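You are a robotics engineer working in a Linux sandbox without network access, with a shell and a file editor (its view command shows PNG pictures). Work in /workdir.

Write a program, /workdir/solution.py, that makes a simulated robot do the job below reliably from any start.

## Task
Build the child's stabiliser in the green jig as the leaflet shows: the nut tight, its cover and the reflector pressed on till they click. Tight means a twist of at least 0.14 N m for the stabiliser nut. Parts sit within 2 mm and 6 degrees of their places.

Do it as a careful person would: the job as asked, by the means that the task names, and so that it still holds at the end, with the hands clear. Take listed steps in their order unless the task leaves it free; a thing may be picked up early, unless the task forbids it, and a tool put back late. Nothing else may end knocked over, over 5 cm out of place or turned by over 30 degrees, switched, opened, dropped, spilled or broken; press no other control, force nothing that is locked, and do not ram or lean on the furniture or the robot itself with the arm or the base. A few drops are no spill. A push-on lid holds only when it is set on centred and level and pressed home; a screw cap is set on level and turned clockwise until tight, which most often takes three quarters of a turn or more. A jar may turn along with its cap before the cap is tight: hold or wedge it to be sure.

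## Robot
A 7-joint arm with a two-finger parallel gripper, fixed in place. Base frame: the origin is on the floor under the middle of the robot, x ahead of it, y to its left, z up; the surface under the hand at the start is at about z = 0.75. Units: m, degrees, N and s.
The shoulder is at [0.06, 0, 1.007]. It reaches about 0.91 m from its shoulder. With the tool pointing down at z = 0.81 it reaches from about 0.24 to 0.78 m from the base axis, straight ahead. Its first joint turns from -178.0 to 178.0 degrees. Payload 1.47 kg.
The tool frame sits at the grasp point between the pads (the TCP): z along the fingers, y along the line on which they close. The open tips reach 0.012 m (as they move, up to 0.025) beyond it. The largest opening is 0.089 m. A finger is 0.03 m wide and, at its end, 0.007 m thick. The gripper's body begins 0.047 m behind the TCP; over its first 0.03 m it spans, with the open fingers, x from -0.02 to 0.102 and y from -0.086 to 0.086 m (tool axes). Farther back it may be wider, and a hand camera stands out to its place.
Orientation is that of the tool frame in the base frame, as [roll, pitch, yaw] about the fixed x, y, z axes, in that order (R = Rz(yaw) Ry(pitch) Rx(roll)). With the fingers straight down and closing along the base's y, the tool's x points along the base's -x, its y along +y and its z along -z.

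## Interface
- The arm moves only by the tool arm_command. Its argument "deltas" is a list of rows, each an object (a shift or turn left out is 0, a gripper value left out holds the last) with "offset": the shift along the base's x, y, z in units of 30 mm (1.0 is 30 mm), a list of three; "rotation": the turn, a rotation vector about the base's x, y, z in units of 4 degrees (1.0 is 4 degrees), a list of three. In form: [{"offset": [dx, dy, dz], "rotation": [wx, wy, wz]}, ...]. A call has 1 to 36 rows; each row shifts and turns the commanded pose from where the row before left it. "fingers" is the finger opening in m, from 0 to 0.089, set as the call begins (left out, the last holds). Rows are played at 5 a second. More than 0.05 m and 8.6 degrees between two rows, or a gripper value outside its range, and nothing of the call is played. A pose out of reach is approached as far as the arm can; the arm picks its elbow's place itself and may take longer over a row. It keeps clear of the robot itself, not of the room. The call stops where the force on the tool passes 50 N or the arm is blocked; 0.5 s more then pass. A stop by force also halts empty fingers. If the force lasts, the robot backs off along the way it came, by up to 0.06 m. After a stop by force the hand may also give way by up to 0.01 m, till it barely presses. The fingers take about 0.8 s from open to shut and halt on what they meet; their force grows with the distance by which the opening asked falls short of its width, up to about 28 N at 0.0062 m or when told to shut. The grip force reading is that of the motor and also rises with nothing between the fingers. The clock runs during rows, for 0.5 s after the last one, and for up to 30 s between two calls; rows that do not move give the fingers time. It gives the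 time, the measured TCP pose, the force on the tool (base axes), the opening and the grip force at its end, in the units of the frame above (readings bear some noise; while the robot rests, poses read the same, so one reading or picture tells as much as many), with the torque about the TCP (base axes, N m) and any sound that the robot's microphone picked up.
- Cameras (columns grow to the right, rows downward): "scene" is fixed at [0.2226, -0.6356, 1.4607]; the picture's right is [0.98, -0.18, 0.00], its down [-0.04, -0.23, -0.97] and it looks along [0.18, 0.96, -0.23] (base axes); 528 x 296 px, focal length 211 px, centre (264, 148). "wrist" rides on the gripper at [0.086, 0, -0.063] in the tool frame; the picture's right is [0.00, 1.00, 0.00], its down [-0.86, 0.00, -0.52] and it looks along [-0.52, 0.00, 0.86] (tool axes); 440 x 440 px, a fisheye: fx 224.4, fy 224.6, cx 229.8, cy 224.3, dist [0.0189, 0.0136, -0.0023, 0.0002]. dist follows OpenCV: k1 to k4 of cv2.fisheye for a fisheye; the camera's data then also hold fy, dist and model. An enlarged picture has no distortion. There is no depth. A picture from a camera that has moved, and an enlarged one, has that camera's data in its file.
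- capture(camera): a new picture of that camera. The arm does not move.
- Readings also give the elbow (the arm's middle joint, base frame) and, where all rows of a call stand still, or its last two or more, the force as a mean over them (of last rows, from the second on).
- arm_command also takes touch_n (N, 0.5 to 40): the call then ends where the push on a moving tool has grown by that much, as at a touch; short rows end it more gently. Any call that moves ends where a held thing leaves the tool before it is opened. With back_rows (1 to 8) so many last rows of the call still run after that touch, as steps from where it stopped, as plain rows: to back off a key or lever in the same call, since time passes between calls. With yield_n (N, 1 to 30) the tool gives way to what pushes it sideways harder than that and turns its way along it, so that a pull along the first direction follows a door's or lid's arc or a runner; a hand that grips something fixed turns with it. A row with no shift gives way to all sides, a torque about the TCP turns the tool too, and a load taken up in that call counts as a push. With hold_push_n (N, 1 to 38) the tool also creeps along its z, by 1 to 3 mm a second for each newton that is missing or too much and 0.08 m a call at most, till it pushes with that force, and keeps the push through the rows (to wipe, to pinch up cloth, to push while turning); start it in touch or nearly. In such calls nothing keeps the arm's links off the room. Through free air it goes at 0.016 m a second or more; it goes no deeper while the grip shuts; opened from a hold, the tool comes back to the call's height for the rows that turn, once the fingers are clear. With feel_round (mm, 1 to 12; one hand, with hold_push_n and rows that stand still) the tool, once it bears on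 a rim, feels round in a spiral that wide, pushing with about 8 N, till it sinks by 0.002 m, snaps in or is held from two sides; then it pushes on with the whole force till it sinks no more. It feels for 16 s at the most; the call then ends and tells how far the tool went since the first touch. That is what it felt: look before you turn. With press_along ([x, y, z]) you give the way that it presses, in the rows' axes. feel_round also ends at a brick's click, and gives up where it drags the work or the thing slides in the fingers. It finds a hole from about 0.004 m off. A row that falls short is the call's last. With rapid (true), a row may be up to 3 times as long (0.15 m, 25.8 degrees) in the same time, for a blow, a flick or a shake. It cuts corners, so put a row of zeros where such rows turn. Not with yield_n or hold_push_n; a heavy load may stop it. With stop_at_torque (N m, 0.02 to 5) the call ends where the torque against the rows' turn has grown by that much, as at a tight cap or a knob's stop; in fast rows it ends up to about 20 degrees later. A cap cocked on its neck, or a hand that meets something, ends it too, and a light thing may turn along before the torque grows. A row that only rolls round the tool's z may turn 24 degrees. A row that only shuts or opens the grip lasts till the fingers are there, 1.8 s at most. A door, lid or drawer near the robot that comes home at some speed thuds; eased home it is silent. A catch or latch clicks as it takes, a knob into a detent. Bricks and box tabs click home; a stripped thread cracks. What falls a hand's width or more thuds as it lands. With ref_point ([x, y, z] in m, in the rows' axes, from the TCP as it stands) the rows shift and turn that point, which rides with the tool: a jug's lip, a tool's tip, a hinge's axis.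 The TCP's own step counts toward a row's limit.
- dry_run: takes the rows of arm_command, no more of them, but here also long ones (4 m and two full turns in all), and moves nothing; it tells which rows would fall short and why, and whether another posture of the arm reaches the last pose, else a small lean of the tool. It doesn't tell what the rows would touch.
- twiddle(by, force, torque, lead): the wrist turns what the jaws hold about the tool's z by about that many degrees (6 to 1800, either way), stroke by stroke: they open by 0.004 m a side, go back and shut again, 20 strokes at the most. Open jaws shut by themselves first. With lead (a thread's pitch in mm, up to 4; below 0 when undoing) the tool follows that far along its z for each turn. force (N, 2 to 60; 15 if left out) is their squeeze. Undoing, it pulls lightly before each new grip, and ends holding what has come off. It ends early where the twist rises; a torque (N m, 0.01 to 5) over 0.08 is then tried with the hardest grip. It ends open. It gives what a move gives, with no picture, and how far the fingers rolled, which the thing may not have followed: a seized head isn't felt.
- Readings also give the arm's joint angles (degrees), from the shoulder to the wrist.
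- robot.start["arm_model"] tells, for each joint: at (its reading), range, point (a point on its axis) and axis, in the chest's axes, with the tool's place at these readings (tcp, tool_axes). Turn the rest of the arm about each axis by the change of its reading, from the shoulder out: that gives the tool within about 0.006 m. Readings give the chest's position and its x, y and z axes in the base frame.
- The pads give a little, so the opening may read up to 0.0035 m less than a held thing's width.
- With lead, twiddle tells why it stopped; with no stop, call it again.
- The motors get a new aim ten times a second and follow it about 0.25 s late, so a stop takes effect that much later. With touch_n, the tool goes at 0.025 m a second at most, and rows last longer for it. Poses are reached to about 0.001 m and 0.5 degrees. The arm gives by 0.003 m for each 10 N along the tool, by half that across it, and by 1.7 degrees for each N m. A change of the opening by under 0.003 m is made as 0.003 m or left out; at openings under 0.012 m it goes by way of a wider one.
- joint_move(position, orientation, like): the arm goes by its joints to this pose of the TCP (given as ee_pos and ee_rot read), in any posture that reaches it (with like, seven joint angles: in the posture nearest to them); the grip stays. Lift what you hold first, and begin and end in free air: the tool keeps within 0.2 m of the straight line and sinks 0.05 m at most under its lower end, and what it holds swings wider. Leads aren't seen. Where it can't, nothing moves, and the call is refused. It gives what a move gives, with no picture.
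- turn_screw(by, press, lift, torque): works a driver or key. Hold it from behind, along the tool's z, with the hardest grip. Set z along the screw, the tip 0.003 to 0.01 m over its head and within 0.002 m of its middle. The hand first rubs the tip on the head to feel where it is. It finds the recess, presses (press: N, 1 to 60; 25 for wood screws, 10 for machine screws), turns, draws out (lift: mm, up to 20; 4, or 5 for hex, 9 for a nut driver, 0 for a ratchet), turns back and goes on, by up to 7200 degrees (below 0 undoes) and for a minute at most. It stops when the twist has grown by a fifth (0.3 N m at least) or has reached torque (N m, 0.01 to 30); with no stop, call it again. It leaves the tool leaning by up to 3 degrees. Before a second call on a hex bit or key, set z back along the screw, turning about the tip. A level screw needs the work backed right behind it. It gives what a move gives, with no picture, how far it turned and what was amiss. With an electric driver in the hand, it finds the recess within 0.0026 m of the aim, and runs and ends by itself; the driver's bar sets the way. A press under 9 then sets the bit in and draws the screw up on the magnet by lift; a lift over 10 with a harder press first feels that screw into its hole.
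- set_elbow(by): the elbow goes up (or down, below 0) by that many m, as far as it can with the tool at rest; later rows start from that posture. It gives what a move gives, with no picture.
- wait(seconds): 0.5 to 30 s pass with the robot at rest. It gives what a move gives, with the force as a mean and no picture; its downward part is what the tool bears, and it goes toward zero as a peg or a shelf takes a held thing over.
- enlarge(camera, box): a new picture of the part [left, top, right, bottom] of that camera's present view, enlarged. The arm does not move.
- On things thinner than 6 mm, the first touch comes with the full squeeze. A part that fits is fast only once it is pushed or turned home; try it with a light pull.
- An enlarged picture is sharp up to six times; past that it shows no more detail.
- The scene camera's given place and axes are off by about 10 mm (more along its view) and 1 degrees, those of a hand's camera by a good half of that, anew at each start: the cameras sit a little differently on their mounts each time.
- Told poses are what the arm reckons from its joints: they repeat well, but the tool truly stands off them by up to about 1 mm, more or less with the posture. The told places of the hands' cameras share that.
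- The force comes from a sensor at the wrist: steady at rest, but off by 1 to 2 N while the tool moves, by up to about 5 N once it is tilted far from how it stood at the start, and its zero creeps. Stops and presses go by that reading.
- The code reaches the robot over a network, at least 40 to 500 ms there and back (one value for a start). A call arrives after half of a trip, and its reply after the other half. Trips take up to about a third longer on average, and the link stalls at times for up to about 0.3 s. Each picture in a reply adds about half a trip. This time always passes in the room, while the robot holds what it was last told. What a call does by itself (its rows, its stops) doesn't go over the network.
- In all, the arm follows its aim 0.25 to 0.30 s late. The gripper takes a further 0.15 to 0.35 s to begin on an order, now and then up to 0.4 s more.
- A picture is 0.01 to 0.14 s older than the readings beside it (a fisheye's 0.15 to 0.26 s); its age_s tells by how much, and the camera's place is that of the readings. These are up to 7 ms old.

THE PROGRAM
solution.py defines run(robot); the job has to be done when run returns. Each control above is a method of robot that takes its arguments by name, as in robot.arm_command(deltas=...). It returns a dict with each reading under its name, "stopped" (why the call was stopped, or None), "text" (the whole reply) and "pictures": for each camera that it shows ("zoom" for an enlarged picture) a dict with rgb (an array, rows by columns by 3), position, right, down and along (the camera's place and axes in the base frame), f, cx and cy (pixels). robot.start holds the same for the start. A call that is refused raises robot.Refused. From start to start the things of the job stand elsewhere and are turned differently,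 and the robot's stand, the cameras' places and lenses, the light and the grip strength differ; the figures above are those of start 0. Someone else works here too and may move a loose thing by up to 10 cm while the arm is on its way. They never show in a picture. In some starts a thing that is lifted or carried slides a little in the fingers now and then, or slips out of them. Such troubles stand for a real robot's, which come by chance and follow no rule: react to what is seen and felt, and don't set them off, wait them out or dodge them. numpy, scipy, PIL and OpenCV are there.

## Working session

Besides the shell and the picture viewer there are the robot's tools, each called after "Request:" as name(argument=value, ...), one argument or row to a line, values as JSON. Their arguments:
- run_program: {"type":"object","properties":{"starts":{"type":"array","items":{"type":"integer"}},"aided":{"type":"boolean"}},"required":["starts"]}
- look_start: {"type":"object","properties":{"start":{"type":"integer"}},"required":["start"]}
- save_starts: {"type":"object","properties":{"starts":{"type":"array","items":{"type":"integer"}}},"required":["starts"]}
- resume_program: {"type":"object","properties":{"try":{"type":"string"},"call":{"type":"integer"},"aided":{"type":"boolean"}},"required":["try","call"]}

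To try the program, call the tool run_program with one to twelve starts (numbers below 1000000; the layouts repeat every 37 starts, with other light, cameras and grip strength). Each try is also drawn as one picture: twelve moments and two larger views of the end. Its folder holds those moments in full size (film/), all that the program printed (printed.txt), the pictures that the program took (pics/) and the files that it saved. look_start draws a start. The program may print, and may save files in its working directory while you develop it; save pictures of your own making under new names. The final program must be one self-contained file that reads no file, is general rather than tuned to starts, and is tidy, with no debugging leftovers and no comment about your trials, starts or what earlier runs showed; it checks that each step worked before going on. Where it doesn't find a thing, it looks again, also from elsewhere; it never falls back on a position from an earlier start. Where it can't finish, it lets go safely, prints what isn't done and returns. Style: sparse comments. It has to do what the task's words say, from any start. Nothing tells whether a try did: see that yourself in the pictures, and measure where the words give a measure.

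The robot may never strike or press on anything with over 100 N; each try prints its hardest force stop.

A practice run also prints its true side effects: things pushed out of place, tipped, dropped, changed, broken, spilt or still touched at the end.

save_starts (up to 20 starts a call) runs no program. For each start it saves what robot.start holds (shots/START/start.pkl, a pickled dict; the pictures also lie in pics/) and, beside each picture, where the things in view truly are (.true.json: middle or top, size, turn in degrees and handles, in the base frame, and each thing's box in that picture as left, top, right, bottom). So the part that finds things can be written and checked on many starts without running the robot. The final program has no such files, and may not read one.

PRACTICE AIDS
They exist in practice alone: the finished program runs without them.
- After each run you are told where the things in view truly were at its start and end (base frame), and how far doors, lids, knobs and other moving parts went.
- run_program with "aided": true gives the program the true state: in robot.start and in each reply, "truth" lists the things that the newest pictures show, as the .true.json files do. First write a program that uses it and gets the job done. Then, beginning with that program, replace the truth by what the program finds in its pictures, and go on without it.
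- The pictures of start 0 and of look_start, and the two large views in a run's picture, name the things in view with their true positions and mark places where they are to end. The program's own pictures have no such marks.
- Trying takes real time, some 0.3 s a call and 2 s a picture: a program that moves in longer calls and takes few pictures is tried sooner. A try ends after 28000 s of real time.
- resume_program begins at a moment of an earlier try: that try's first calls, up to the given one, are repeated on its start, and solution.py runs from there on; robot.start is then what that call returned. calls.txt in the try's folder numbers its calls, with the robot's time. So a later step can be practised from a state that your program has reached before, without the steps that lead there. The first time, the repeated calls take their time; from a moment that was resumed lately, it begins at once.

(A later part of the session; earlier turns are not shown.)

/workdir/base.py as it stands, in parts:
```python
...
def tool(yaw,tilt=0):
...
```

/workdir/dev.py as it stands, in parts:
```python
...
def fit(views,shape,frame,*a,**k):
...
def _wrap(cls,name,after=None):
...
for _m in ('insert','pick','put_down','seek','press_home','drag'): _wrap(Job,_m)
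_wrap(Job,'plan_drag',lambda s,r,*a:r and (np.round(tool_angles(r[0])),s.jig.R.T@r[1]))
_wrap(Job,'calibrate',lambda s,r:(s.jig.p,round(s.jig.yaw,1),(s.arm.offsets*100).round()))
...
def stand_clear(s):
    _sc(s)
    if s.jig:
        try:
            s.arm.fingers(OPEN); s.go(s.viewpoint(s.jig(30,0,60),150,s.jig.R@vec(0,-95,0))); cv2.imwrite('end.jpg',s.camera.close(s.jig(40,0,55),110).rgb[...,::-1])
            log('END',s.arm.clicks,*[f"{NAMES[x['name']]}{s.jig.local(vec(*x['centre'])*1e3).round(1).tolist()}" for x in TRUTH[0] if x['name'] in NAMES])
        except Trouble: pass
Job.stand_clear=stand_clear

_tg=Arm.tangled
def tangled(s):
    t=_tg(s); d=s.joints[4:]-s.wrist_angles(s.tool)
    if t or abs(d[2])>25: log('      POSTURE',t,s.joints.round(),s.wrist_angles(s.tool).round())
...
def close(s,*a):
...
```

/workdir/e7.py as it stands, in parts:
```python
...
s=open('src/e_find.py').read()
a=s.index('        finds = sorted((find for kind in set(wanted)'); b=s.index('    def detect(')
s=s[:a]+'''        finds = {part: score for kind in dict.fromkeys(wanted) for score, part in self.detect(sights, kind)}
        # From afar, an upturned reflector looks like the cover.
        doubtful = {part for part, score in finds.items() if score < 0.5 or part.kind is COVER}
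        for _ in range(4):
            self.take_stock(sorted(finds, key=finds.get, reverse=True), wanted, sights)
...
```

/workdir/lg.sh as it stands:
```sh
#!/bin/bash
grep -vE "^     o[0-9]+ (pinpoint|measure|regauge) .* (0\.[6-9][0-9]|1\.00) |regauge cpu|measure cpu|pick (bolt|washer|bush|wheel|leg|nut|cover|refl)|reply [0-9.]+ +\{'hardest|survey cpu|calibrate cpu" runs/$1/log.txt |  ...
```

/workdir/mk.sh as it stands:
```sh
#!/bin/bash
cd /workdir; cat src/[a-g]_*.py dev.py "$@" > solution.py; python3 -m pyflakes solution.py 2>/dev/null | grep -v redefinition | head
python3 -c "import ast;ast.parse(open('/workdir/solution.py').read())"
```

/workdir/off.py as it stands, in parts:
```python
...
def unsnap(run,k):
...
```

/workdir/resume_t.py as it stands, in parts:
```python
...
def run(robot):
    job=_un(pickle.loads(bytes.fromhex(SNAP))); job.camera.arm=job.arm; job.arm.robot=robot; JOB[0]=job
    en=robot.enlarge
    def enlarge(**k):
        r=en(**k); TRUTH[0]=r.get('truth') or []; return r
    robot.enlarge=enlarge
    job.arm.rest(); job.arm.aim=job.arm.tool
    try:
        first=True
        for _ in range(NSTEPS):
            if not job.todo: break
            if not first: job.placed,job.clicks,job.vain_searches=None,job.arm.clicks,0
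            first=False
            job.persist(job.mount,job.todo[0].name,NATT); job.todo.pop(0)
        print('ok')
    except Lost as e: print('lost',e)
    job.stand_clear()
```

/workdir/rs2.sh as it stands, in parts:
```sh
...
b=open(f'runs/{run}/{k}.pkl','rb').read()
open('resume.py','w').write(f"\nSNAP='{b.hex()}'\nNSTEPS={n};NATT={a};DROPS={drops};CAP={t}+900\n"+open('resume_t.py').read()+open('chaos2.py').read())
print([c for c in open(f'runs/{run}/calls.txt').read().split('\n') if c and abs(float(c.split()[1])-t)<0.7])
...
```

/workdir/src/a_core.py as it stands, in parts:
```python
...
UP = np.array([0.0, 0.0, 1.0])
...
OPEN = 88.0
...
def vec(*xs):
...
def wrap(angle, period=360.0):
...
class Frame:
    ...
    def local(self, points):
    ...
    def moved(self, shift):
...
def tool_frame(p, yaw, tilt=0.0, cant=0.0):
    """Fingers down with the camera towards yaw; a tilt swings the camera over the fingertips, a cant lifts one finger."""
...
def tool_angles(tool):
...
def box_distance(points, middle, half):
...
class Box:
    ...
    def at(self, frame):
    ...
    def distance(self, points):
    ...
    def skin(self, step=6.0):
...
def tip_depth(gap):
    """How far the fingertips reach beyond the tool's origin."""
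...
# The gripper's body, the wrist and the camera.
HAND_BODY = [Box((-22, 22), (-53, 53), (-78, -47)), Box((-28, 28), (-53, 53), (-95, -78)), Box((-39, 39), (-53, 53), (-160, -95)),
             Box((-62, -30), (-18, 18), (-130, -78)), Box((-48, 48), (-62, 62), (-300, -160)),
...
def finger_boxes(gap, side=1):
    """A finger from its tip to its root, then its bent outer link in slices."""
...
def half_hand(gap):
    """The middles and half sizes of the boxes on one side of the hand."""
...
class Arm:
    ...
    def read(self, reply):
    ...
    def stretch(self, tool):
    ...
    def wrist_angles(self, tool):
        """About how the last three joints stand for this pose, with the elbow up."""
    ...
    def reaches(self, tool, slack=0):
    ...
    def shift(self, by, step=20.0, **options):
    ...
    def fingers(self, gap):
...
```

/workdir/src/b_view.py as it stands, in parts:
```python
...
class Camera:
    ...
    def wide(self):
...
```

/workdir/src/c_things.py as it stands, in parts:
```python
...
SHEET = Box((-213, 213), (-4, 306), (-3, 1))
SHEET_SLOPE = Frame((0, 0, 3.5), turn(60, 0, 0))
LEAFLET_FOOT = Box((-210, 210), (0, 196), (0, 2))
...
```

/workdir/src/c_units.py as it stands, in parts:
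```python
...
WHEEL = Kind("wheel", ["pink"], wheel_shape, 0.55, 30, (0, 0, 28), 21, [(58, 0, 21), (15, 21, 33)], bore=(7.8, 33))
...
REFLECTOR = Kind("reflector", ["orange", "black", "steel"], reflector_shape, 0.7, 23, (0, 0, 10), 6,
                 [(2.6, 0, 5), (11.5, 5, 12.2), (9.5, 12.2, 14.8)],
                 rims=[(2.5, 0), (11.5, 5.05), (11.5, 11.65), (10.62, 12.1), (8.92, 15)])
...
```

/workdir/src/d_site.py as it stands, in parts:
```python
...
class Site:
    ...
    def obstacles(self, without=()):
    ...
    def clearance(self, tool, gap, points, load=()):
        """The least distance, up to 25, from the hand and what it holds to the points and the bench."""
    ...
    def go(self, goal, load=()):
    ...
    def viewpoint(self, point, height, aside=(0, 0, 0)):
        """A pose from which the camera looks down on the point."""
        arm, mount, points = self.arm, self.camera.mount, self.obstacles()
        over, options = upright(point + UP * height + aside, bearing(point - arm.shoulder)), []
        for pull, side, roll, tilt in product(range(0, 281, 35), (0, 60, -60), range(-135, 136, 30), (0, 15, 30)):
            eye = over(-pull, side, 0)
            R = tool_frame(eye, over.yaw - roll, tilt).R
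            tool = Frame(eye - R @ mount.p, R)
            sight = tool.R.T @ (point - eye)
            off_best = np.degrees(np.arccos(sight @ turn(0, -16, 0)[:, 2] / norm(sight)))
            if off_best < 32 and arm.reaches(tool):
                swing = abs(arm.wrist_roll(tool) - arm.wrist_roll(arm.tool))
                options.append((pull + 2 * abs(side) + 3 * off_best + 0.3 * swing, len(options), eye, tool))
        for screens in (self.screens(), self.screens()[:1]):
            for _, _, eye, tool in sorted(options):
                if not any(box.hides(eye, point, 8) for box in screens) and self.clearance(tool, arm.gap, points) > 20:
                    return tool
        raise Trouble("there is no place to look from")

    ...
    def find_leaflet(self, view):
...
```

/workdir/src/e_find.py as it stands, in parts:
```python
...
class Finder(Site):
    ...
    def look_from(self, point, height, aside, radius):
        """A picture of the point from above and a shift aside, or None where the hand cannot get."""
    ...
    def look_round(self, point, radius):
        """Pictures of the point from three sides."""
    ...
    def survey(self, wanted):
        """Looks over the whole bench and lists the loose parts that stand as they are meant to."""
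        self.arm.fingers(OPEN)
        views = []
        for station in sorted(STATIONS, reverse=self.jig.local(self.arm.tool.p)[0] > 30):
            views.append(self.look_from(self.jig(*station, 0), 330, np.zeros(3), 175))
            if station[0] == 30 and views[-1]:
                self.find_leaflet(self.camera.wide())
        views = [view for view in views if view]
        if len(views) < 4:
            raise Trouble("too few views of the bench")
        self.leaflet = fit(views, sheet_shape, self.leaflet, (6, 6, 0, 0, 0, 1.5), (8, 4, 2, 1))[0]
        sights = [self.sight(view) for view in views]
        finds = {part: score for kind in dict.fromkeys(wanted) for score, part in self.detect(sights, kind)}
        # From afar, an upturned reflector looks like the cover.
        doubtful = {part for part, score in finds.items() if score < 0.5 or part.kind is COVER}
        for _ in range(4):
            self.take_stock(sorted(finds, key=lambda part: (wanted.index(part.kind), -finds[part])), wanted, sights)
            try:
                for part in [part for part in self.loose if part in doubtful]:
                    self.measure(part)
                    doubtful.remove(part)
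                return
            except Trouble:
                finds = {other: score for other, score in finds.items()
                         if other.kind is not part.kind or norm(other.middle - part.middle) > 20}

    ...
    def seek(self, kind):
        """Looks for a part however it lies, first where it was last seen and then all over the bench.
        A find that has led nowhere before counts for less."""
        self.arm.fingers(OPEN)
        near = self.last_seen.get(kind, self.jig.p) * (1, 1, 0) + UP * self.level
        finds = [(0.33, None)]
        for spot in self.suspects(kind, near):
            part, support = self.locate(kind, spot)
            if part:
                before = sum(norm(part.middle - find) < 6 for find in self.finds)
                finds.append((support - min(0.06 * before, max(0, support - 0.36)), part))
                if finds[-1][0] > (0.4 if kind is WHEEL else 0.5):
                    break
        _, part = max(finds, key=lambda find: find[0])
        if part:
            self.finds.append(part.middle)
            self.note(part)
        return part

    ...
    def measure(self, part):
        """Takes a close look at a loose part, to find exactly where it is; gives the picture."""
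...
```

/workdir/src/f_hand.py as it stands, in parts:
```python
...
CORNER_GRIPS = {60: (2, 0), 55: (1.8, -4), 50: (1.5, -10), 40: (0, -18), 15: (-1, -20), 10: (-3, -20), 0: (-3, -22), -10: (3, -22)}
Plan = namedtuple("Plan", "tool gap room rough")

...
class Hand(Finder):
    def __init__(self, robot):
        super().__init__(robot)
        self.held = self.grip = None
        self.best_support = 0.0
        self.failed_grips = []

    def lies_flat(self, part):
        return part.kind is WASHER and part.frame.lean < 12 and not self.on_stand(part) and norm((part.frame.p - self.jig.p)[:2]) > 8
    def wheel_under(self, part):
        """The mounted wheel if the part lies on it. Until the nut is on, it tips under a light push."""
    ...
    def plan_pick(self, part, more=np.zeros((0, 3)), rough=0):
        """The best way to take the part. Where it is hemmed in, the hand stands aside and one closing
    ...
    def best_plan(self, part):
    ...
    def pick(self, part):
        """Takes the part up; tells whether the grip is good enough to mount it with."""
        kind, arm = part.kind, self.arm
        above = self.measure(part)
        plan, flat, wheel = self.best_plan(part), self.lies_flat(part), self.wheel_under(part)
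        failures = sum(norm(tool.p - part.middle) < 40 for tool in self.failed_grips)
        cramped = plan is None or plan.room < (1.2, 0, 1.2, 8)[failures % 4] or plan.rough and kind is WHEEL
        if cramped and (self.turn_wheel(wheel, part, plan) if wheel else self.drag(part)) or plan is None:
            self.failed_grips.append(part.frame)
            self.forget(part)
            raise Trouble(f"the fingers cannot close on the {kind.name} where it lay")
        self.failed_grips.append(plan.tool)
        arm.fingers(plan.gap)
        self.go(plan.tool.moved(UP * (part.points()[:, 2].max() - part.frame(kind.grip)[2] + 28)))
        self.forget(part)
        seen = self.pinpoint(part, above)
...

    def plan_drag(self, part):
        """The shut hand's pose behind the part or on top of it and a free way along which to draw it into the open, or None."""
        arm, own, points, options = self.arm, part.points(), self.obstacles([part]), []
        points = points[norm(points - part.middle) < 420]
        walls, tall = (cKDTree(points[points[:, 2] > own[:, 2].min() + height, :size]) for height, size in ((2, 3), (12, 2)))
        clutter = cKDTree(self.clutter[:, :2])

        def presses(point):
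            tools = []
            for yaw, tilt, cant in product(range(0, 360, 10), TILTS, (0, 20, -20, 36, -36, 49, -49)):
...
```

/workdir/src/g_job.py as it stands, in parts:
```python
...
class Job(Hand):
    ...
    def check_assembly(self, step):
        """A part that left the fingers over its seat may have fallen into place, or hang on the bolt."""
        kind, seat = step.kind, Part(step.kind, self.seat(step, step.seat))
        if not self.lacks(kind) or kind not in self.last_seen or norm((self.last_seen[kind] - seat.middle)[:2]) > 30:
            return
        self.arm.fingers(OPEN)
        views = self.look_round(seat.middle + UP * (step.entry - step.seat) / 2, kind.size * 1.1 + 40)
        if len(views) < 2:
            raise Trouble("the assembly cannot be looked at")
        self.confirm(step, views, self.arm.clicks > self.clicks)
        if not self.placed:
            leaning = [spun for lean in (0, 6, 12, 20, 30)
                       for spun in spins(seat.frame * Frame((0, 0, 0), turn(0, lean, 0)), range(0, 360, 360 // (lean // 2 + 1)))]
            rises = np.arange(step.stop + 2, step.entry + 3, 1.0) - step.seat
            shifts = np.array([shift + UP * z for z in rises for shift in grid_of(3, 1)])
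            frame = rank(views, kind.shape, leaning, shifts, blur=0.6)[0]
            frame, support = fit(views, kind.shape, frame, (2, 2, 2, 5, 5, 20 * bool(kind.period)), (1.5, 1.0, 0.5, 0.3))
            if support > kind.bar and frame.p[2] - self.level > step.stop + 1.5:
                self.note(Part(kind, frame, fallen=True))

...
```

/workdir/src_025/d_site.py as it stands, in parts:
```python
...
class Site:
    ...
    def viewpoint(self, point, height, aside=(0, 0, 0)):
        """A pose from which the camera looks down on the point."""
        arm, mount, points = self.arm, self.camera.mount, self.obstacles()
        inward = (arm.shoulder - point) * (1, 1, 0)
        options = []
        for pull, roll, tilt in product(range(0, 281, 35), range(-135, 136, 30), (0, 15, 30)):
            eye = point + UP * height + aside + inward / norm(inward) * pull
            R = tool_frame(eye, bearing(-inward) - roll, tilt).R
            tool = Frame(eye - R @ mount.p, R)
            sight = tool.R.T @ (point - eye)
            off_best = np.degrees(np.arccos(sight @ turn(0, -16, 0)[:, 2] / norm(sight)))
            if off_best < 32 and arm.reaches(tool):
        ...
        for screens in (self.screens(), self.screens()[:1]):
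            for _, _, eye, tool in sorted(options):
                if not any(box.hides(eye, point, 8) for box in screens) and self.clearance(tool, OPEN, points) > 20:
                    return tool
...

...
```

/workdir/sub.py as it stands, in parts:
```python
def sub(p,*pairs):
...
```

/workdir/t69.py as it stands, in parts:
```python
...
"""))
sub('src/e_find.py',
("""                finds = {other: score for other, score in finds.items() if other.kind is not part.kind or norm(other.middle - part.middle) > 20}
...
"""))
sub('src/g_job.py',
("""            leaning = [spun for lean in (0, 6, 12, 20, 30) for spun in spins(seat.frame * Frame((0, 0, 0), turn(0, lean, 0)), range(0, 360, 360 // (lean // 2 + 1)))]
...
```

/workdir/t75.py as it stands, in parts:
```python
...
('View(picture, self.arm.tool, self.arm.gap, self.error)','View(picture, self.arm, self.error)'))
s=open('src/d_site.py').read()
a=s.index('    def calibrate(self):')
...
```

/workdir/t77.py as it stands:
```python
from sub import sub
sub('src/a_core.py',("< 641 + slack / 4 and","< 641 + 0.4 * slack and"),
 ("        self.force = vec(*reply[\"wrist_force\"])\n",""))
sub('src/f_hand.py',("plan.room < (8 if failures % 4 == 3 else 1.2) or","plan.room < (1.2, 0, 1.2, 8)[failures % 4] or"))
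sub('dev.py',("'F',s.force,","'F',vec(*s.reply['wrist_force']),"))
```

View /workdir/pics/a.png

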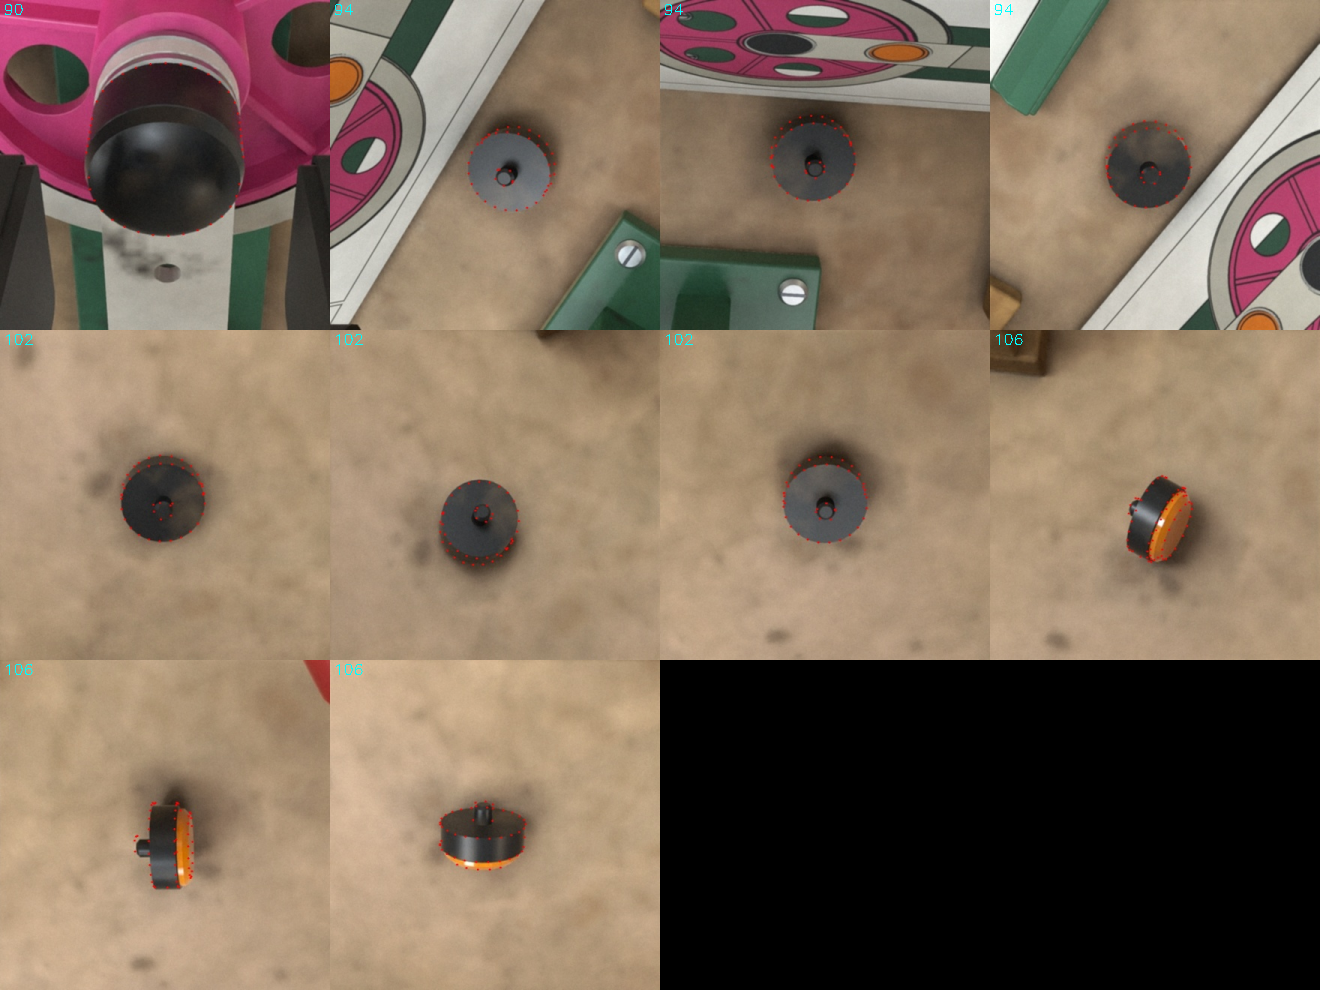

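```bash
cd /workdir && cp -r src src_072 && cat > t79.py <<'E'
from sub import sub
sub('src/d_site.py',("self.clearance(tool, arm.gap, points) > 20:","self.clearance(tool, OPEN, points) > 20:"))
sub('src/e_find.py',
("""        except Trouble:
            return None
        return self.camera.close(point, radius)
""","""        except Trouble:
            return None
        if self.arm.gap < OPEN - 4:
            self.arm.fingers(OPEN)
        return self.camera.close(point, radius)
"""),
("""        self.arm.fingers(OPEN)
        views = []
""","""        views = []
"""),
("""        self.arm.fingers(OPEN)
        near = self""","""        near = self"""))
sub('src/g_job.py',("""        self.arm.fingers(OPEN)
        views = self.look_round(seat""","""        views = self.look_round(seat"""))
sub('src/f_hand.py',
("""Plan = namedtuple(""","""LEAFLET_PLAY = 34.0
Plan = namedtuple("""),
("""        self.failed_grips = []
""","""        self.failed_grips = []
        self.leaflet_slid = False
"""),
("""        plan, flat, wheel = self.best_plan(part), self.lies_flat(part), self.wheel_under(part)
""","""        plan, flat, wheel = self.best_plan(part), self.lies_flat(part), self.wheel_under(part)
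        if kind is not WHEEL and self.slide_leaflet(part, plan.room if plan else -1):
            above, plan = self.measure(part), self.best_plan(part)
"""),
("""    def plan_drag(self, part):
""",'''    def slide_leaflet(self, part, room):
        """Slides the leaflet a little away from a part that it hems in, once at most; tells whether it did."""
        arm, home, points = self.arm, self.leaflet, self.obstacles()
        if self.leaflet_slid or room > 3 or LEAFLET_FOOT.at(home).distance(part.middle) > 100:
            return False
        side = int(np.clip(home.local(part.middle)[0] / 210, -1, 1))
        way, spot = home.R @ vec(-side, not side, 0), home * SHEET_SLOPE
        tools = [tool_frame(spot(218 * side, 130, -10 * abs(side)) - 18 * way, home.yaw + 90, tilt) * Frame((0, 0, -tip_depth(0)))
                 for tilt in (45, 38, 52, 30, 20)]
        tools = [tool for tool in tools if self.clearance(tool, 0, points) > 5
                 and all(arm.reaches(tool.moved(way * far), 5) for far in (0, 18 + LEAFLET_PLAY))]
        self.leaflet = home.moved(way * LEAFLET_PLAY)
        others = np.vstack([self.bulk, self.clutter] + [other.points() for other in self.loose])
        plan = self.best_plan(part) if tools and LEAFLET_FOOT.at(self.leaflet).distance(others).min() > 5 else None
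        self.leaflet = home
        if plan is None or plan.room < room + 3:
            return False
        arm.fingers(0)
        self.go(tools[0])
        self.leaflet_slid = True
        arm.shift(way * (18 + LEAFLET_PLAY), step=2.5, touch_n=8)
        self.leaflet = home.moved(way * max(0, (arm.tool.p - tools[0].p) @ way - 18))
        arm.shift(-18 * way)
        views = [self.look_from(point, 330, np.zeros(3), 175) for point in (part.middle, self.jig(30, -30, 0))]
        self.find_leaflet(self.camera.wide())
        self.leaflet = fit([view for view in views if view], sheet_shape, self.leaflet, (6, 6, 0, 0, 0, 1.5), (8, 4, 2, 1))[0]
        return True

    def plan_drag(self, part):
'''))
sub('dev.py',("_wrap(Job,'plan_drag',","_wrap(Job,'slide_leaflet',lambda s,r,*a:f'{r} {s.jig.local(s.leaflet.p)} {s.leaflet.yaw-s.jig.yaw:.1f}')\n_wrap(Job,'plan_drag',"))
sub('lg.sh',("regauge cpu|","regauge cpu|slide_leaflet cpu 0.0 False|"))
sub('resume_t.py',("JOB[0]=job\n","JOB[0]=job; job.leaflet_slid=getattr(job,'leaflet_slid',False)\n"))
E
python3 t79.py; ./rs2.sh 072_start133 reflector 1 4 "[]"; grep -n "fingers(OPEN)" src/*.py
```

```text
['364 879.0 s wait']
src/e_find.py:54:            self.arm.fingers(OPEN)
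```

Request:
resume_program(
  try="072_start133",
  call=364,
)

```text
start 133: the program ran to its end; ended at 1018 s after 66 calls; force stops 0; side effects: none; picture: runs/074_start133/film.png
truly, at the start (base frame, m): stabiliser axle bolt middle [0.442, 0.386, 0.782], turned -65.0 degrees; stabiliser washer middle [0.663, 0.186, 0.771], turned -41.0 degrees; brass wheel bush middle [0.348, 0.528, 0.767], turned -109.0 degrees; pink stabiliser wheel middle [0.41, 0.655, 0.766], turned -70.0 degrees; stabiliser washer middle [0.697, 0.157, 0.771], turned -41.0 degrees; white stabiliser leg middle [0.753, 0.228, 0.79], turned -39.0 degrees; stabiliser washer middle [0.731, 0.128, 0.771], turned -41.0 degrees; stabiliser nut middle [0.583, 0.434, 0.754], turned -167.0 degrees; black nut cover middle [0.53, 0.301, 0.759], turned -46.0 degrees; round orange reflector middle [0.858, 0.308, 0.757], turned 30.0 degrees
truly, at the end (base frame, m): pink stabiliser wheel middle [0.531, 0.418, 0.788], turned -28.0 degrees; stabiliser washer middle [0.531, 0.417, 0.807], turned -12.0 degrees; white stabiliser leg middle [0.584, 0.363, 0.828], turned -45.0 degrees; stabiliser washer middle [0.531, 0.417, 0.813], turned 27.0 degrees; black nut cover middle [0.53, 0.417, 0.824], turned 0.0 degrees; round orange reflector middle [0.56, 0.387, 0.814], turned 4.0 degrees; stabiliser leaflet middle [0.672, 0.528, 0.883], turned -46.0 degrees; washer peg board middle [0.698, 0.157, 0.762], turned -41.0 degrees; leg rest middle [0.748, 0.231, 0.778], turned -39.0 degrees; reflector rest middle [0.849, 0.254, 0.756], turned -45.0 degrees; hand brush middle [0.955, 0.177, 0.789], turned 50.0 degrees
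ok
```

```bash
cd /workdir && ./lg.sh 074_start133 150 | grep -v -E "^ o[0-9]+ (best_of|find_pose|support)" | head -30; sed -i 's/LEAFLET_PLAY = 34.0/LEAFLET_PLAY = 32.0/' src/f_hand.py; ./rs2.sh 072_start134 reflector 1 3 "[]"
```

```text
STEP reflector t=881.1 s1
 plan_pick cpu 0.1 reflector None
 plan_pick cpu 2.4 reflector None
 plan_pick cpu 1.4 reflector None
 plan_pick cpu 0.1 reflector None
 plan_pick cpu 0.6 reflector angles [45. 45. 0.] gap 27 room 5.9 ROUGH pad [-9. -0. 18.8]
 POSTURE False [8. 58. 22. 66. 7. 18. -37.] [48. 23. -64.]
 slide_leaflet cpu 2.0 True [20. 83.2 0.] -0.5
 plan_pick cpu 0.1 reflector None
 plan_pick cpu 0.4 reflector angles [40. 45. 0.] gap 27 room 7.5 ROUGH pad [-9. -0. 18.8]
[934s] put_down
 plan_rest cpu 0.1 [-116.9 1. 0.] lean 0 tool [-5. 45. -0.]
 reply 953.1 {'OOR': 'row 1'} [66. 30. -15. 106. -64. 30. 106.]
 ELBOW [0.035, 0.2479, 1.1701] [0.1502, 0.1711, 1.2342] [106. 51. -60. 111. 9. 14. 58.] [66. 31. -15. 106. -64. 30. 106.] dt 3.0 moved [0.1 -0.1 -0.5]
 push 3 foot [-116.6 1.4 4.6] F [-2. -2.4 1.2] gap 22.4
 plan_pick cpu 0.1 reflector angles [115. 0. 0.] gap 37 room 8.0 pad [0. -0. 20.9]
[982s] insert reflector
 push 4 foot [41.8 0.1 58.] F [-0.3 -0.9 0.7] gap 22.8
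 reply 1002.7 {'heard': 'snap'} 
 push 30 foot [42.1 0.4 56.7] F [-7.4 -7.5 18.8] gap 22.8
 o014 find_on_axis reflector 0.88 [42.4 0.2 56.9] lean 0 moved [-0. -0.2 0.3]
[1007s] press_home reflector
END 2
['337 806.6 s wait']
```

Request:
resume_program(
  try="072_start134",
  call=337,
)

```text
start 134: the program ran to its end; ended at 1180 s after 147 calls; force stops 0; side effects: none; picture: runs/075_start134/film.png
truly, at the start (base frame, m): stabiliser axle bolt middle [0.311, 0.421, 0.782], turned -87.0 degrees; brass wheel bush middle [0.248, 0.416, 0.767], turned -21.0 degrees; pink stabiliser wheel middle [0.222, 0.675, 0.766], turned 118.0 degrees; white stabiliser leg middle [0.595, 0.19, 0.79], turned -46.0 degrees; stabiliser nut middle [0.312, 0.361, 0.754], turned -80.0 degrees; black nut cover middle [0.06, 0.608, 0.759], turned 30.0 degrees; round orange reflector middle [0.513, 0.312, 0.757], turned 76.0 degrees
truly, at the end (base frame, m): pink stabiliser wheel middle [0.354, 0.383, 0.788], turned 110.0 degrees; stabiliser washer middle [0.353, 0.382, 0.807], turned -14.0 degrees; white stabiliser leg middle [0.408, 0.328, 0.828], turned -45.0 degrees; stabiliser washer middle [0.354, 0.382, 0.813], turned 27.0 degrees; black nut cover middle [0.354, 0.382, 0.824], turned 16.0 degrees; round orange reflector middle [0.629, 0.059, 0.757], turned 179.0 degrees; stabiliser leaflet middle [0.521, 0.464, 0.883], turned -45.0 degrees; washer peg board middle [0.491, 0.147, 0.762], turned -40.0 degrees; leg rest middle [0.591, 0.194, 0.778], turned -46.0 degrees; reflector rest middle [0.672, 0.219, 0.756], turned -45.0 degrees
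reflector: the fingers met something beside the reflector
reflector: the fingers met something beside the reflector
reflector: the reflector does not stay upright
lost reflector: too many attempts
```

```bash
cd /workdir && ./lg.sh 075_start134 150 | grep -v -E "^ o[0-9]+ (best_of|find_pose|support)" | head -70
```

```text
STEP reflector t=809.0 s1
 plan_pick cpu 2.2 reflector angles [-120. 0. 0.] gap 37 room 1.5 pad [-9. 0. 21.]
 plan_pick cpu 4.7 reflector angles [110. 56. 0.] gap 27 room 0.4 ROUGH pad [-14.3 0. 24.5]
 push 4 tip [163.3 54.6 31.5] F [0.7 0.6 0.1] gap 37.5
 TROUBLE in pick the fingers met something beside the reflector s2
[837s] seek reflector
 o004 LOCATE reflector guess [164.2 63.6 0.] 0.82 [162.1 62.9 7.9] lean 180
 plan_pick cpu 2.2 reflector angles [-120. 0. 0.] gap 37 room 1.6 pad [-9. 0. 21.]
 plan_pick cpu 11.9 reflector angles [-105. 10. 0.] gap 30 room 1.3 ROUGH pad [-9.5 0. 21.9]
 push 4 tip [165.1 54.3 31.3] F [0.4 -0.2 0.3] gap 37.2
 TROUBLE in pick the fingers met something beside the reflector s3
[893s] seek reflector
 o008 LOCATE reflector guess [162.8 63.3 0.] 0.71 [162. 62.8 7.6] lean 180
 plan_pick cpu 1.5 reflector angles [-120. 0. 0.] gap 37 room 1.5 pad [-9. 0. 21.2]
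 plan_pick cpu 11.2 reflector angles [-105. 10. 0.] gap 30 room 0.9 ROUGH pad [-9.5 0. 22.1]
 plan_pick cpu 3.9 reflector None
[951s] put_down
 plan_rest cpu 0.1 [423. -35. 14.8] lean 180 tool [135. 0. 0.]
 push 3 foot [423.6 -34.5 16.1] F [0.2 0. 0.1] gap 22.7
[973s] seek reflector
 o012 LOCATE reflector guess [422.3 -33.6 0.] 0.81 [422.3 -33.9 7.8] lean 180
 plan_pick cpu 0.4 reflector angles [70. 60. 0.] gap 37 room 8.0 pad [-11.4 -0. 23.4]
[1010s] put_down
 plan_rest cpu 0.2 [416.4 -31.9 13.3] lean 100 tool [110. -20. -0.]
 push 3 foot [416. -31.7 13.4] F [1.1 -0.4 -0.3] gap 22.5
[1025s] seek reflector
 o016 LOCATE reflector guess [423.6 -33.5 0.] 0.72 [421. -33.4 12.4] lean 90
 POSTURE False [72. 21. -50. 129. -26. 26. 87.] [-54. 35. 113.]
 plan_pick cpu 0.1 reflector angles [109. 0. 0.] gap 37 room 8.0 pad [-5. 0. 14.]
[1072s] put_down
 plan_rest cpu 2.4 [415.6 -35. 11.4] lean 90 tool [135. 0. -0.]
 push 3 foot [415.9 -34.9 12.2] F [0. 0.7 0.4] gap 22.5
[1084s] seek reflector
 o020 LOCATE reflector guess [428.4 -35.4 0.] 0.77 [423.4 -34.5 12.2] lean 90
 plan_pick cpu 0.1 reflector angles [-45. 0. 0.] gap 37 room 8.0 pad [-9. 0. 14.2]
[1129s] put_down
 plan_rest cpu 0.1 [424.8 -38.1 1.2] lean 29 tool [75. 60. 0.]
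 reply 1139.1 {'OOR': 'row 1'} [-29. 37. 20. 112. 69. 48. -137.]
 ELBOW [0.2351, -0.171, 1.1761] [0.2571, -0.0879, 1.2122] [-54. 48. 49. 114. 45. 32. -125.] [-29. 37. 20. 112. 69. 48. -137.] dt 2.4 moved [-0.4 0.2 -
 push 3 foot [424.4 -38.2 2.] F [-3. 2.7 1.7] gap 22.5
[1148s] seek reflector
 o025 LOCATE reflector guess [422.2 -33.3 0.] 0.79 [422.8 -34.8 7.5] lean 26
END 1
```

```bash
cd /workdir && cat > t80.py <<'E'
from off import *
s=unsnap('075_start134',1)
part=[p for p in s.loose if p.kind is REFLECTOR][0]
home=s.leaflet; arm=s.arm; points=s.obstacles()
print(s.jig.local(home.p),home.local(part.middle),home.local(arm.shoulder))
way=home.R@vec(0,1,0); spot=home*SHEET_SLOPE
for tilt in (45,38,52,30,20,10):
    tool=tool_frame(spot(0,130,0)-18*way,home.yaw+90,tilt)*Frame((0,0,-tip_depth(0)))
    print(tilt,s.clearance(tool,0,points),[(arm.reaches(tool.moved(way*f),5),round(arm.stretch(tool.moved(way*f))),arm.wrist_angles(tool.moved(way*f))) for f in (0,50)])
L=home.moved(way*32); print([LEAFLET_FOOT.at(L).distance(p).min() for p in (s.bulk,s.clutter)])
plan=s.plan_pick(part); print(tool_angles(plan.tool),plan.room)
for up in (0,10,18,22,26,30):
    tool=plan.tool.moved(UP*up); loc=tool.local(s.obstacles([part])); a=loc.copy(); a[:,1]=abs(a[:,1]); m,h=half_hand(37)
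    d=box_distance(a[:,None],m,h); k=np.argsort(d.min(1))[:1]
    print(up,s.jig.local(tool(0,0,tip_depth(37))),[(round(d[i].min(),1),d[i].argmin(),loc[i].round(),s.jig.local(tool(loc[i])).round()) for i in k])
s.leaflet=L; p=s.best_plan(part); print(tool_angles(p.tool),p.room,p.rough)
E
python3 t80.py
```

```text
[59.56 81.23  0.  ] [102.89 -17.68   7.92] [   5.89 -559.8   257.62]
45 11.795089431833164 [(np.False_, 361, array([-178.33,   17.74,  178.92])), (np.False_, 411, array([-178.02,   13.41,  178.53]))]
38 10.191412129190356 [(np.False_, 381, array([-174.72,    4.79,  175.3 ])), (np.False_, 431, array([-150.55,    0.81,  151.06]))]
52 13.5624333579765 [(np.False_, 348, array([-178.94,   30.89,  179.52])), (np.False_, 398, array([-178.87,   26.1 ,  179.37]))]
30 8.71421369543859 [(np.False_, 409, array([-2.06,  9.67,  2.63])), (np.False_, 459, array([-1.33, 13.68,  1.83]))]
20 0.5166193011075251 [(np.True_, 451, array([-0.49, 27.12,  1.05])), (np.True_, 500, array([-0.39, 31.47,  0.89]))]
10 -11.037735849056656 [(np.True_, 498, array([-0.15, 44.15,  0.7 ])), (np.True_, 547, array([-0.13, 49.37,  0.63]))]
[np.float64(183.20275877237358), np.float64(9.999999999999998)]
[-120.    0.    0.] 1.6417699619240607
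0 [164.53  53.83   2.27] [(np.float64(1.6), np.int64(15), array([ 65.,  16., -72.]), array([166., -13.,  98.]))]
10 [164.53  53.83  12.27] [(np.float64(1.6), np.int64(15), array([ 65.,  16., -62.]), array([166., -13.,  98.]))]
18 [164.53  53.83  20.27] [(np.float64(1.6), np.int64(15), array([ 65.,  16., -54.]), array([166., -13.,  98.]))]
22 [164.53  53.83  24.27] [(np.float64(1.6), np.int64(15), array([ 65.,  16., -50.]), array([166., -13.,  98.]))]
26 [164.53  53.83  28.27] [(np.float64(1.7), np.int64(15), array([ 65.,  16., -46.]), array([166., -13.,  98.]))]
30 [164.53  53.83  32.27] [(np.float64(2.6), np.int64(10), array([ 24.,  45., -46.]), array([127.,  19., 102.]))]
[130.  52.   0.] 7.2004099196501175 0
```

```bash
cd /workdir && python3 - <<'E'
s=open('src/f_hand.py').read()
a=s.index('    def slide_leaflet'); b=s.index('    def plan_drag')
s=s[:a]+'''    def plan_slide(self, side, way):
        """The shut hand's pose near the leaflet's edge on that side, or its face, and how far the fingers are from it."""
        sheet, points = self.leaflet * SHEET_SLOPE, self.obstacles()
        fingers = np.vstack([box.skin() for half in (1, -1) for box in finger_boxes(0, half)[:2]])
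        for swing, tilt in product((0, 25, -25, 45, -45), (45, 38, 52, 30)):
            tool = tool_frame(sheet(218 * side, 130, -10 * abs(side)) - 20 * way, self.leaflet.yaw + 90 + swing, tilt)
            tool = tool * Frame((0, 0, -tip_depth(0)))
            apart = SHEET.at(sheet).distance(tool(fingers)).min()
            if self.clearance(tool, 0, points) > max(5, apart - 1) and all(self.arm.reaches(tool.moved(way * far)) for far in (0, 50)):
                return tool, apart
        return None, 0

    def slide_leaflet(self, part, room):
        """Slides the leaflet a little away from a part that it hems in, once at most; tells whether it did."""
        arm, home = self.arm, self.leaflet
        if self.leaflet_slid or room > 3 or LEAFLET_FOOT.at(home).distance(part.middle) > 100:
            return False
        side = int(np.clip(home.local(part.middle)[0] / 210, -1, 1))
        way = home.R @ vec(-side, not side, 0)
        tool, apart = self.plan_slide(side, way)
        others = np.vstack([self.bulk, self.clutter] + [other.points() for other in self.loose])
        self.leaflet = home.moved(way * LEAFLET_PLAY)
        plan = self.best_plan(part) if tool and LEAFLET_FOOT.at(self.leaflet).distance(others).min() > 5 else None
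        self.leaflet = home
        if plan is None or plan.room < room + 3:
            return False
        arm.fingers(0)
        self.go(tool)
        self.leaflet_slid = True
        arm.shift(way * (apart + LEAFLET_PLAY), step=2.5, touch_n=8)
        self.leaflet = home.moved(way * max(0, (arm.tool.p - tool.p) @ way - apart))
        arm.shift(-apart * way)
        views = [self.look_from(point, 330, np.zeros(3), 175) for point in (part.middle, self.jig(30, -30, 0))]
        self.find_leaflet(self.camera.wide())
        self.leaflet = fit([view for view in views if view], sheet_shape, self.leaflet, (6, 6, 0, 0, 0, 1.5), (8, 4, 2, 1))[0]
        return True

'''+s[b:]
s=s.replace('LEAFLET_PLAY = 32.0','LEAFLET_PLAY = 36.0')
open('src/f_hand.py','w').write(s)
E
cat > t80.py <<'E'
from off import *
import os
seen=set()
for f in sorted(glob.glob('runs/06[67]_*/s1.pkl')+glob.glob('runs/072_*/s1.pkl')):
    s=unsnap(f.split('/')[1],1); o=[]
    for side in (-1,0,1):
        t,a=s.plan_slide(side,s.leaflet.R@vec(-side,not side,0))
        o.append(t and (int(round(wrap(t.yaw-s.leaflet.yaw-90))),int(round(tool_angles(t)[1])),round(float(a))))
    print(f.split('/')[1][9:],o,end=' | ')
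E
python3 t80.py
```

```text
109 [(0, 38, 10), (0, 30, 9), (0, 30, 10)] | 110 [(25, 30, 4), (25, 45, 10), (0, 30, 10)] | 111 [(-25, 45, 13), (25, 45, 10), (0, 30, 10)] | 112 [(0, 30, 10), (0, 30, 9), (0, 30, 10)] | 113 [(-25, 45, 13), (25, 45, 10), (0, 30, 10)] | 114 [(0, 30, 10), (-25, 45, 10), (25, 45, 13)] | 115 [(0, 30, 10), (25, 30, 7), (0, 30, 10)] | 116 [(-25, 45, 13), (-25, 30, 7), (25, 45, 13)] | 117 [(25, 30, 4), (25, 45, 10), (0, 38, 10)] | 118 [(25, 30, 4), (25, 45, 10), (0, 30, 10)] | 119 [(0, 30, 10), (25, 30, 7), (0, 30, 10)] | 120 [(0, 30, 10), (-25, 45, 10), (25, 38, 11)] | 121 [(-25, 45, 13), (45, 45, 10), (25, 45, 13)] | 122 [(-25, 45, 13), (-25, 30, 7), (25, 45, 13)] | 123 [(-25, 45, 13), (25, 45, 10), (0, 30, 10)] | 124 [(0, 38, 10), (0, 30, 9), (0, 30, 10)] | 125 [(0, 30, 10), (25, 30, 7), (25, 45, 13)] | 126 [(0, 30, 10), (-25, 45, 10), (25, 45, 13)] | 127 [(0, 30, 10), (25, 38, 9), (0, 30, 10)] | 128 [(-25, 45, 13), (25, 30, 7), (25, 45, 13)] | 129 [(-25, 45, 13), (25, 45, 10), (0, 30, 10)] | 130 [(0, 30, 10), (0, 30, 9), (0, 38, 10)] | 131 [(0, 30, 10), (25, 30, 7), (0, 30, 10)] | 132 [(0, 30, 10), (-25, 45, 10), (25, 45, 13)] | 127 [(0, 30, 10), (0, 30, 9), (0, 30, 10)] | 129 [(-25, 45, 13), (25, 45, 10), (0, 30, 10)] | 133 [(0, 30, 10), (0, 30, 9), (0, 38, 10)] | 134 [(-25, 45, 13), (45, 45, 10), (25, 45, 13)] | 135 [(-25, 45, 13), (-25, 30, 7), (25, 45, 13)] | 136 [(0, 30, 10), (25, 45, 10), None] | 137 [(-25, 45, 13), (25, 30, 7), (0, 30, 10)] | 164 [(0, 30, 10), (25, 38, 9), (0, 30, 10)] | 
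```

```bash
cd /workdir && ./rs2.sh 072_start134 reflector 1 3 "[]"
```

```text
['337 806.6 s wait']
```

Request:
resume_program(
  try="072_start134",
  call=337,
)

```text
start 134: the program ran to its end; ended at 974 s after 52 calls; force stops 0; side effects: none; picture: runs/076_start134/film.png
truly, at the start (base frame, m): stabiliser axle bolt middle [0.311, 0.421, 0.782], turned -87.0 degrees; brass wheel bush middle [0.248, 0.416, 0.767], turned -21.0 degrees; pink stabiliser wheel middle [0.222, 0.675, 0.766], turned 118.0 degrees; white stabiliser leg middle [0.595, 0.19, 0.79], turned -46.0 degrees; stabiliser nut middle [0.312, 0.361, 0.754], turned -80.0 degrees; black nut cover middle [0.06, 0.608, 0.759], turned 30.0 degrees; round orange reflector middle [0.513, 0.312, 0.757], turned 76.0 degrees
truly, at the end (base frame, m): pink stabiliser wheel middle [0.354, 0.383, 0.788], turned 110.0 degrees; stabiliser washer middle [0.353, 0.382, 0.807], turned -14.0 degrees; white stabiliser leg middle [0.408, 0.328, 0.828], turned -45.0 degrees; stabiliser washer middle [0.354, 0.382, 0.813], turned 27.0 degrees; black nut cover middle [0.354, 0.382, 0.824], turned 16.0 degrees; stabiliser leaflet middle [0.521, 0.464, 0.883], turned -45.0 degrees; washer peg board middle [0.491, 0.147, 0.762], turned -40.0 degrees; leg rest middle [0.591, 0.194, 0.778], turned -46.0 degrees; reflector rest middle [0.672, 0.219, 0.756], turned -45.0 degrees
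reflector: the fingers met something beside the reflector
reflector: the fingers met something beside the reflector
reflector: the fingers met something beside the reflector
lost reflector: too many attempts
```

```bash
cd /workdir && ./lg.sh 076_start134 150 | grep -v -E "^ o[0-9]+ (best_of|find_pose|support)" | head -70
```

```text
STEP reflector t=809.0 s1
 plan_pick cpu 1.9 reflector angles [-120. 0. 0.] gap 37 room 1.5 pad [-9. 0. 20.9]
 plan_pick cpu 5.1 reflector angles [110. 56. 0.] gap 27 room 0.4 ROUGH pad [-14.3 0. 24.5]
 plan_pick cpu 5.4 reflector None
 plan_pick cpu 0.6 reflector angles [130. 60. 0.] gap 37 room 3.8 pad [-11.4 -0. 23.1]
 slide_leaflet cpu 0.6 False [59.6 81.2 0.] -0.5
 push 4 tip [163.7 54.1 31.5] F [0.2 0.4 0.4] gap 37.5
 TROUBLE in pick the fingers met something beside the reflector s2
[843s] seek reflector
 o004 LOCATE reflector guess [164.3 63.9 0.] 0.82 [162.2 62.9 7.5] lean 180
 plan_pick cpu 1.8 reflector angles [-120. 0. 0.] gap 37 room 1.8 pad [-9. 0. 21.3]
 plan_pick cpu 11.1 reflector angles [-105. 10. 0.] gap 30 room 1.1 ROUGH pad [-9.5 -0. 22.3]
 plan_pick cpu 0.4 reflector angles [130. 60. 0.] gap 37 room 4.6 pad [-11.4 0. 23.9]
 slide_leaflet cpu 0.5 False [59.6 81.2 0.] -0.5
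 push 4 tip [165.2 54.2 31.6] F [0.5 -0.6 0.4] gap 37.5
 TROUBLE in pick the fingers met something beside the reflector s3
[898s] seek reflector
 o008 LOCATE reflector guess [162.9 63.1 0.] 0.69 [162. 62.7 7.6] lean 180
 plan_pick cpu 2.0 reflector angles [-120. 0. 0.] gap 37 room 1.3 pad [-9. 0. 21.2]
 plan_pick cpu 15.2 reflector angles [-105. 10. 0.] gap 30 room 1.0 ROUGH pad [-9.5 -0. 22.1]
 plan_pick cpu 7.3 reflector None
 plan_pick cpu 0.9 reflector angles [130. 60. 0.] gap 37 room 4.0 pad [-11.4 0. 23.7]
 slide_leaflet cpu 0.9 False [59.6 81.2 0.] -0.5
 push 4 tip [165. 55. 31.7] F [0.6 0.6 0.2] gap 37.2
 TROUBLE in pick the fingers met something beside the reflector s4
END 1
```

```bash
cd /workdir && python3 - <<'E'
from sub import sub
sub('src/f_hand.py',("if plan is None or plan.room < room + 3:","if plan is None or plan.room < max(room, 0) + 1.5:"))
sub('src/a_core.py',("HAND_BODY = [Box((-22, 22),","HAND_BODY = [Box((-22, 27),"))
E
./rs2.sh 072_start134 reflector 1 4 "[]"
```

```text
['337 806.6 s wait']
```

Request:
resume_program(
  try="072_start134",
  call=337,
)

```text
start 134: the program ran to its end; ended at 1281 s after 179 calls; force stops 0; side effects: none; picture: runs/077_start134/film.png
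truly, at the start (base frame, m): stabiliser axle bolt middle [0.311, 0.421, 0.782], turned -87.0 degrees; brass wheel bush middle [0.248, 0.416, 0.767], turned -21.0 degrees; pink stabiliser wheel middle [0.222, 0.675, 0.766], turned 118.0 degrees; white stabiliser leg middle [0.595, 0.19, 0.79], turned -46.0 degrees; stabiliser nut middle [0.312, 0.361, 0.754], turned -80.0 degrees; black nut cover middle [0.06, 0.608, 0.759], turned 30.0 degrees; round orange reflector middle [0.513, 0.312, 0.757], turned 76.0 degrees
truly, at the end (base frame, m): pink stabiliser wheel middle [0.354, 0.383, 0.788], turned 109.0 degrees; white stabiliser leg middle [0.408, 0.328, 0.828], turned -45.0 degrees; stabiliser washer middle [0.354, 0.382, 0.813], turned 26.0 degrees; black nut cover middle [0.354, 0.382, 0.824], turned 16.0 degrees; round orange reflector middle [0.383, 0.352, 0.816], turned 82.0 degrees; stabiliser leaflet middle [0.523, 0.467, 0.883], turned -45.0 degrees; washer peg board middle [0.491, 0.147, 0.762], turned -40.0 degrees; leg rest middle [0.591, 0.194, 0.778], turned -46.0 degrees; reflector rest middle [0.672, 0.219, 0.756], turned -45.0 degrees
reflector: the reflector does not stay upright
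reflector: the reflector does not go on
reflector: the move ended early
reflector: the move ended early
lost reflector: too many attempts
```

```bash
cd /workdir && ./lg.sh 077_start134 150 | grep -v -E "^ o[0-9]+ (best_of|find_pose|support)" | head -70
```

```text
STEP reflector t=809.0 s1
 plan_pick cpu 1.7 reflector None
 plan_pick cpu 4.3 reflector angles [110. 56. 0.] gap 27 room 0.4 ROUGH pad [-14.3 0. 24.5]
 plan_pick cpu 4.9 reflector None
 plan_pick cpu 0.7 reflector angles [130. 60. 0.] gap 37 room 3.9 pad [-11.4 -0. 23.2]
 push 8 tip [59.9 142.2 116.9] F [-2.4 1.7 1.4] gap 0.0
 POSTURE False [-17. 33. 59. 120. 31. 18. -87.] [77. 38. -124.]
 slide_leaflet cpu 2.0 True [61. 84.6 0.] -0.2
 plan_pick cpu 2.1 reflector angles [-110. 10. 0.] gap 37 room 2.2 pad [-5.5 -0. 22.5]
 plan_pick cpu 4.2 reflector angles [110. 56. 0.] gap 30 room 0.6 ROUGH pad [-14.3 0. 24.5]
[879s] put_down
 plan_rest cpu 0.2 [421.1 -35.1 16.7] lean 165 tool [140. -5. -0.]
 push 3 foot [421.8 -35.3 17.2] F [0.9 0.5 0.6] gap 22.7
[902s] seek reflector
 o005 LOCATE reflector guess [425.6 -36.7 0.] 0.59 [425.1 -34.3 7.6] lean 180
 plan_pick cpu 0.5 reflector angles [70. 60. 0.] gap 37 room 8.0 pad [-11.4 -0. 23.8]
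 reply 956.9 {'OOR': 'row 1'} [-41. 33. 34. 116. 58. 43. -127.]
 ELBOW [0.1971, -0.2109, 1.166] [0.2261, -0.1071, 1.23] [-68. 53. 64. 120. 18. 26. -103.] [-41. 33. 34. 116. 58. 43. -127.] dt 2.7 moved [-0.3 1. 0.]
[968s] put_down
 plan_rest cpu 0.2 [416.4 -31.9 13.4] lean 100 tool [110. -20. -0.]
 push 3 foot [416.5 -31.7 12.9] F [1.8 -0.5 -0.7] gap 22.5
[983s] seek reflector
 o009 LOCATE reflector guess [423.2 -35.6 0.] 0.77 [421.3 -33.6 11.8] lean 90
 plan_pick cpu 0.1 reflector angles [110. 0. 0.] gap 37 room 7.7 pad [0. -0. 14.6]
[1033s] put_down
 plan_rest cpu 2.9 [415.6 -35. 11.4] lean 90 tool [135. -0. -0.]
 push 3 foot [415.5 -35.2 11.7] F [0.3 0.4 0.4] gap 22.5
[1046s] seek reflector
 o013 LOCATE reflector guess [423.6 -36.6 0.] 0.77 [423.4 -37.5 12.1] lean 90
 plan_pick cpu 0.1 reflector angles [-45. 0. 0.] gap 37 room 7.5 pad [-9. 0. 14.4]
[1099s] put_down
 plan_rest cpu 0.1 [424.8 -38.1 1.2] lean 29 tool [75. 61. 0.]
 reply 1109.7 {'OOR': 'row 1'} [-29. 34. 24. 116. 74. 39. -135.]
 ELBOW [0.211, -0.2212, 1.1371] [0.247, -0.081, 1.224] [-66. 59. 63. 122. 14. 14. -98.] [-29. 34. 24. 116. 74. 39. -135.] dt 3.0 moved [-0.1 -0.4 -0.1
 push 3 foot [425.3 -38. 2.3] F [-2.7 2.7 0.9] gap 22.5
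[1119s] seek reflector
 o018 LOCATE reflector guess [423.6 -31.1 0.] 0.85 [423.5 -34.4 7.6] lean 27
 plan_pick cpu 0.1 reflector angles [75. 45. 0.] gap 37 room 8.0 pad [-9. -0. 18.8]
[1158s] insert reflector
 push 4 foot [42.5 -0. 62.5] F [2. -1.1 -4.3] gap 22.7
 reply 1209.0 {'the tool went since the first touch': [-0.0011, 0.0, -0.0024]} 
 push feel foot [42.2 -0.5 60.5] F [5. -3.3 3.6] gap 22.7
 push 4 foot [42.3 -0.5 60.6] F [2.4 -0.5 -3.6] gap 22.7
 push 4 foot [42.3 -0.3 61.1] F [2.3 -0.3 -4.2] gap 22.7
 reply 1231.8 {'the tool went since the first touch': [-0.0009, -0.0004, -0.0007]} 
 push feel foot [42.5 -0.9 60.6] F [2. -0.8 3.1] gap 22.7
 push 4 foot [40.3 -0.9 63.6] F [2.1 -0.1 -4.2] gap 22.7
 reply 1242.6 stopped in row 8: the arm was blocked (hand on something outside); the commanded pose is now the measured one {'the tool went since the 
 push feel foot [42.4 -1.6 61.1] F [2.7 0.5 -4.5] gap 22.7
 reply 1243.7 stopped in row 3: the arm was blocked (hand on something outside); the commanded pose is now the measured one {} 
 push 4 foot [42.5 -1.5 61.] F [2.7 0.3 -4.7] gap 22.7
 TROUBLE in insert the reflector does not go on s2
 reply 1247.8 stopped in row 5: the arm was blocked (arm near the robot's body); the commanded pose is now the measured one {} 
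[1248s] put_down
 plan_rest cpu 0.2 [-117.5 0.7 0.2] lean 5 tool [-16. 65. -0.]
 reply 1251.9 stopped in row 2: the arm was blocked (arm near the robot's body); the commanded pose is now the measured one {} 
 TROUBLE in put_down the move ended early s3
[1253s] put_down
 plan_rest cpu 0.2 [-117.5 0.7 0.2] lean 5 tool [-16. 65. -0.]
 reply 1257.4 stopped in row 1: the arm was blocked (arm near the robot's body); the commanded pose is now the measured one {} 
 TROUBLE in put_down the move ended early s4
 push 3 foot [42.2 -1.1 61.] F [2.3 -0.4 -3.6] gap 22.7
 POSTURE True [-68. -51. 135. 105. -30. 74. 132.] [-53. 90. 154.]
 reply 1265.1 stopped in row 3: the arm was blocked (arm near the robot's body); the commanded pose is now the measured one {} 
END 1
```

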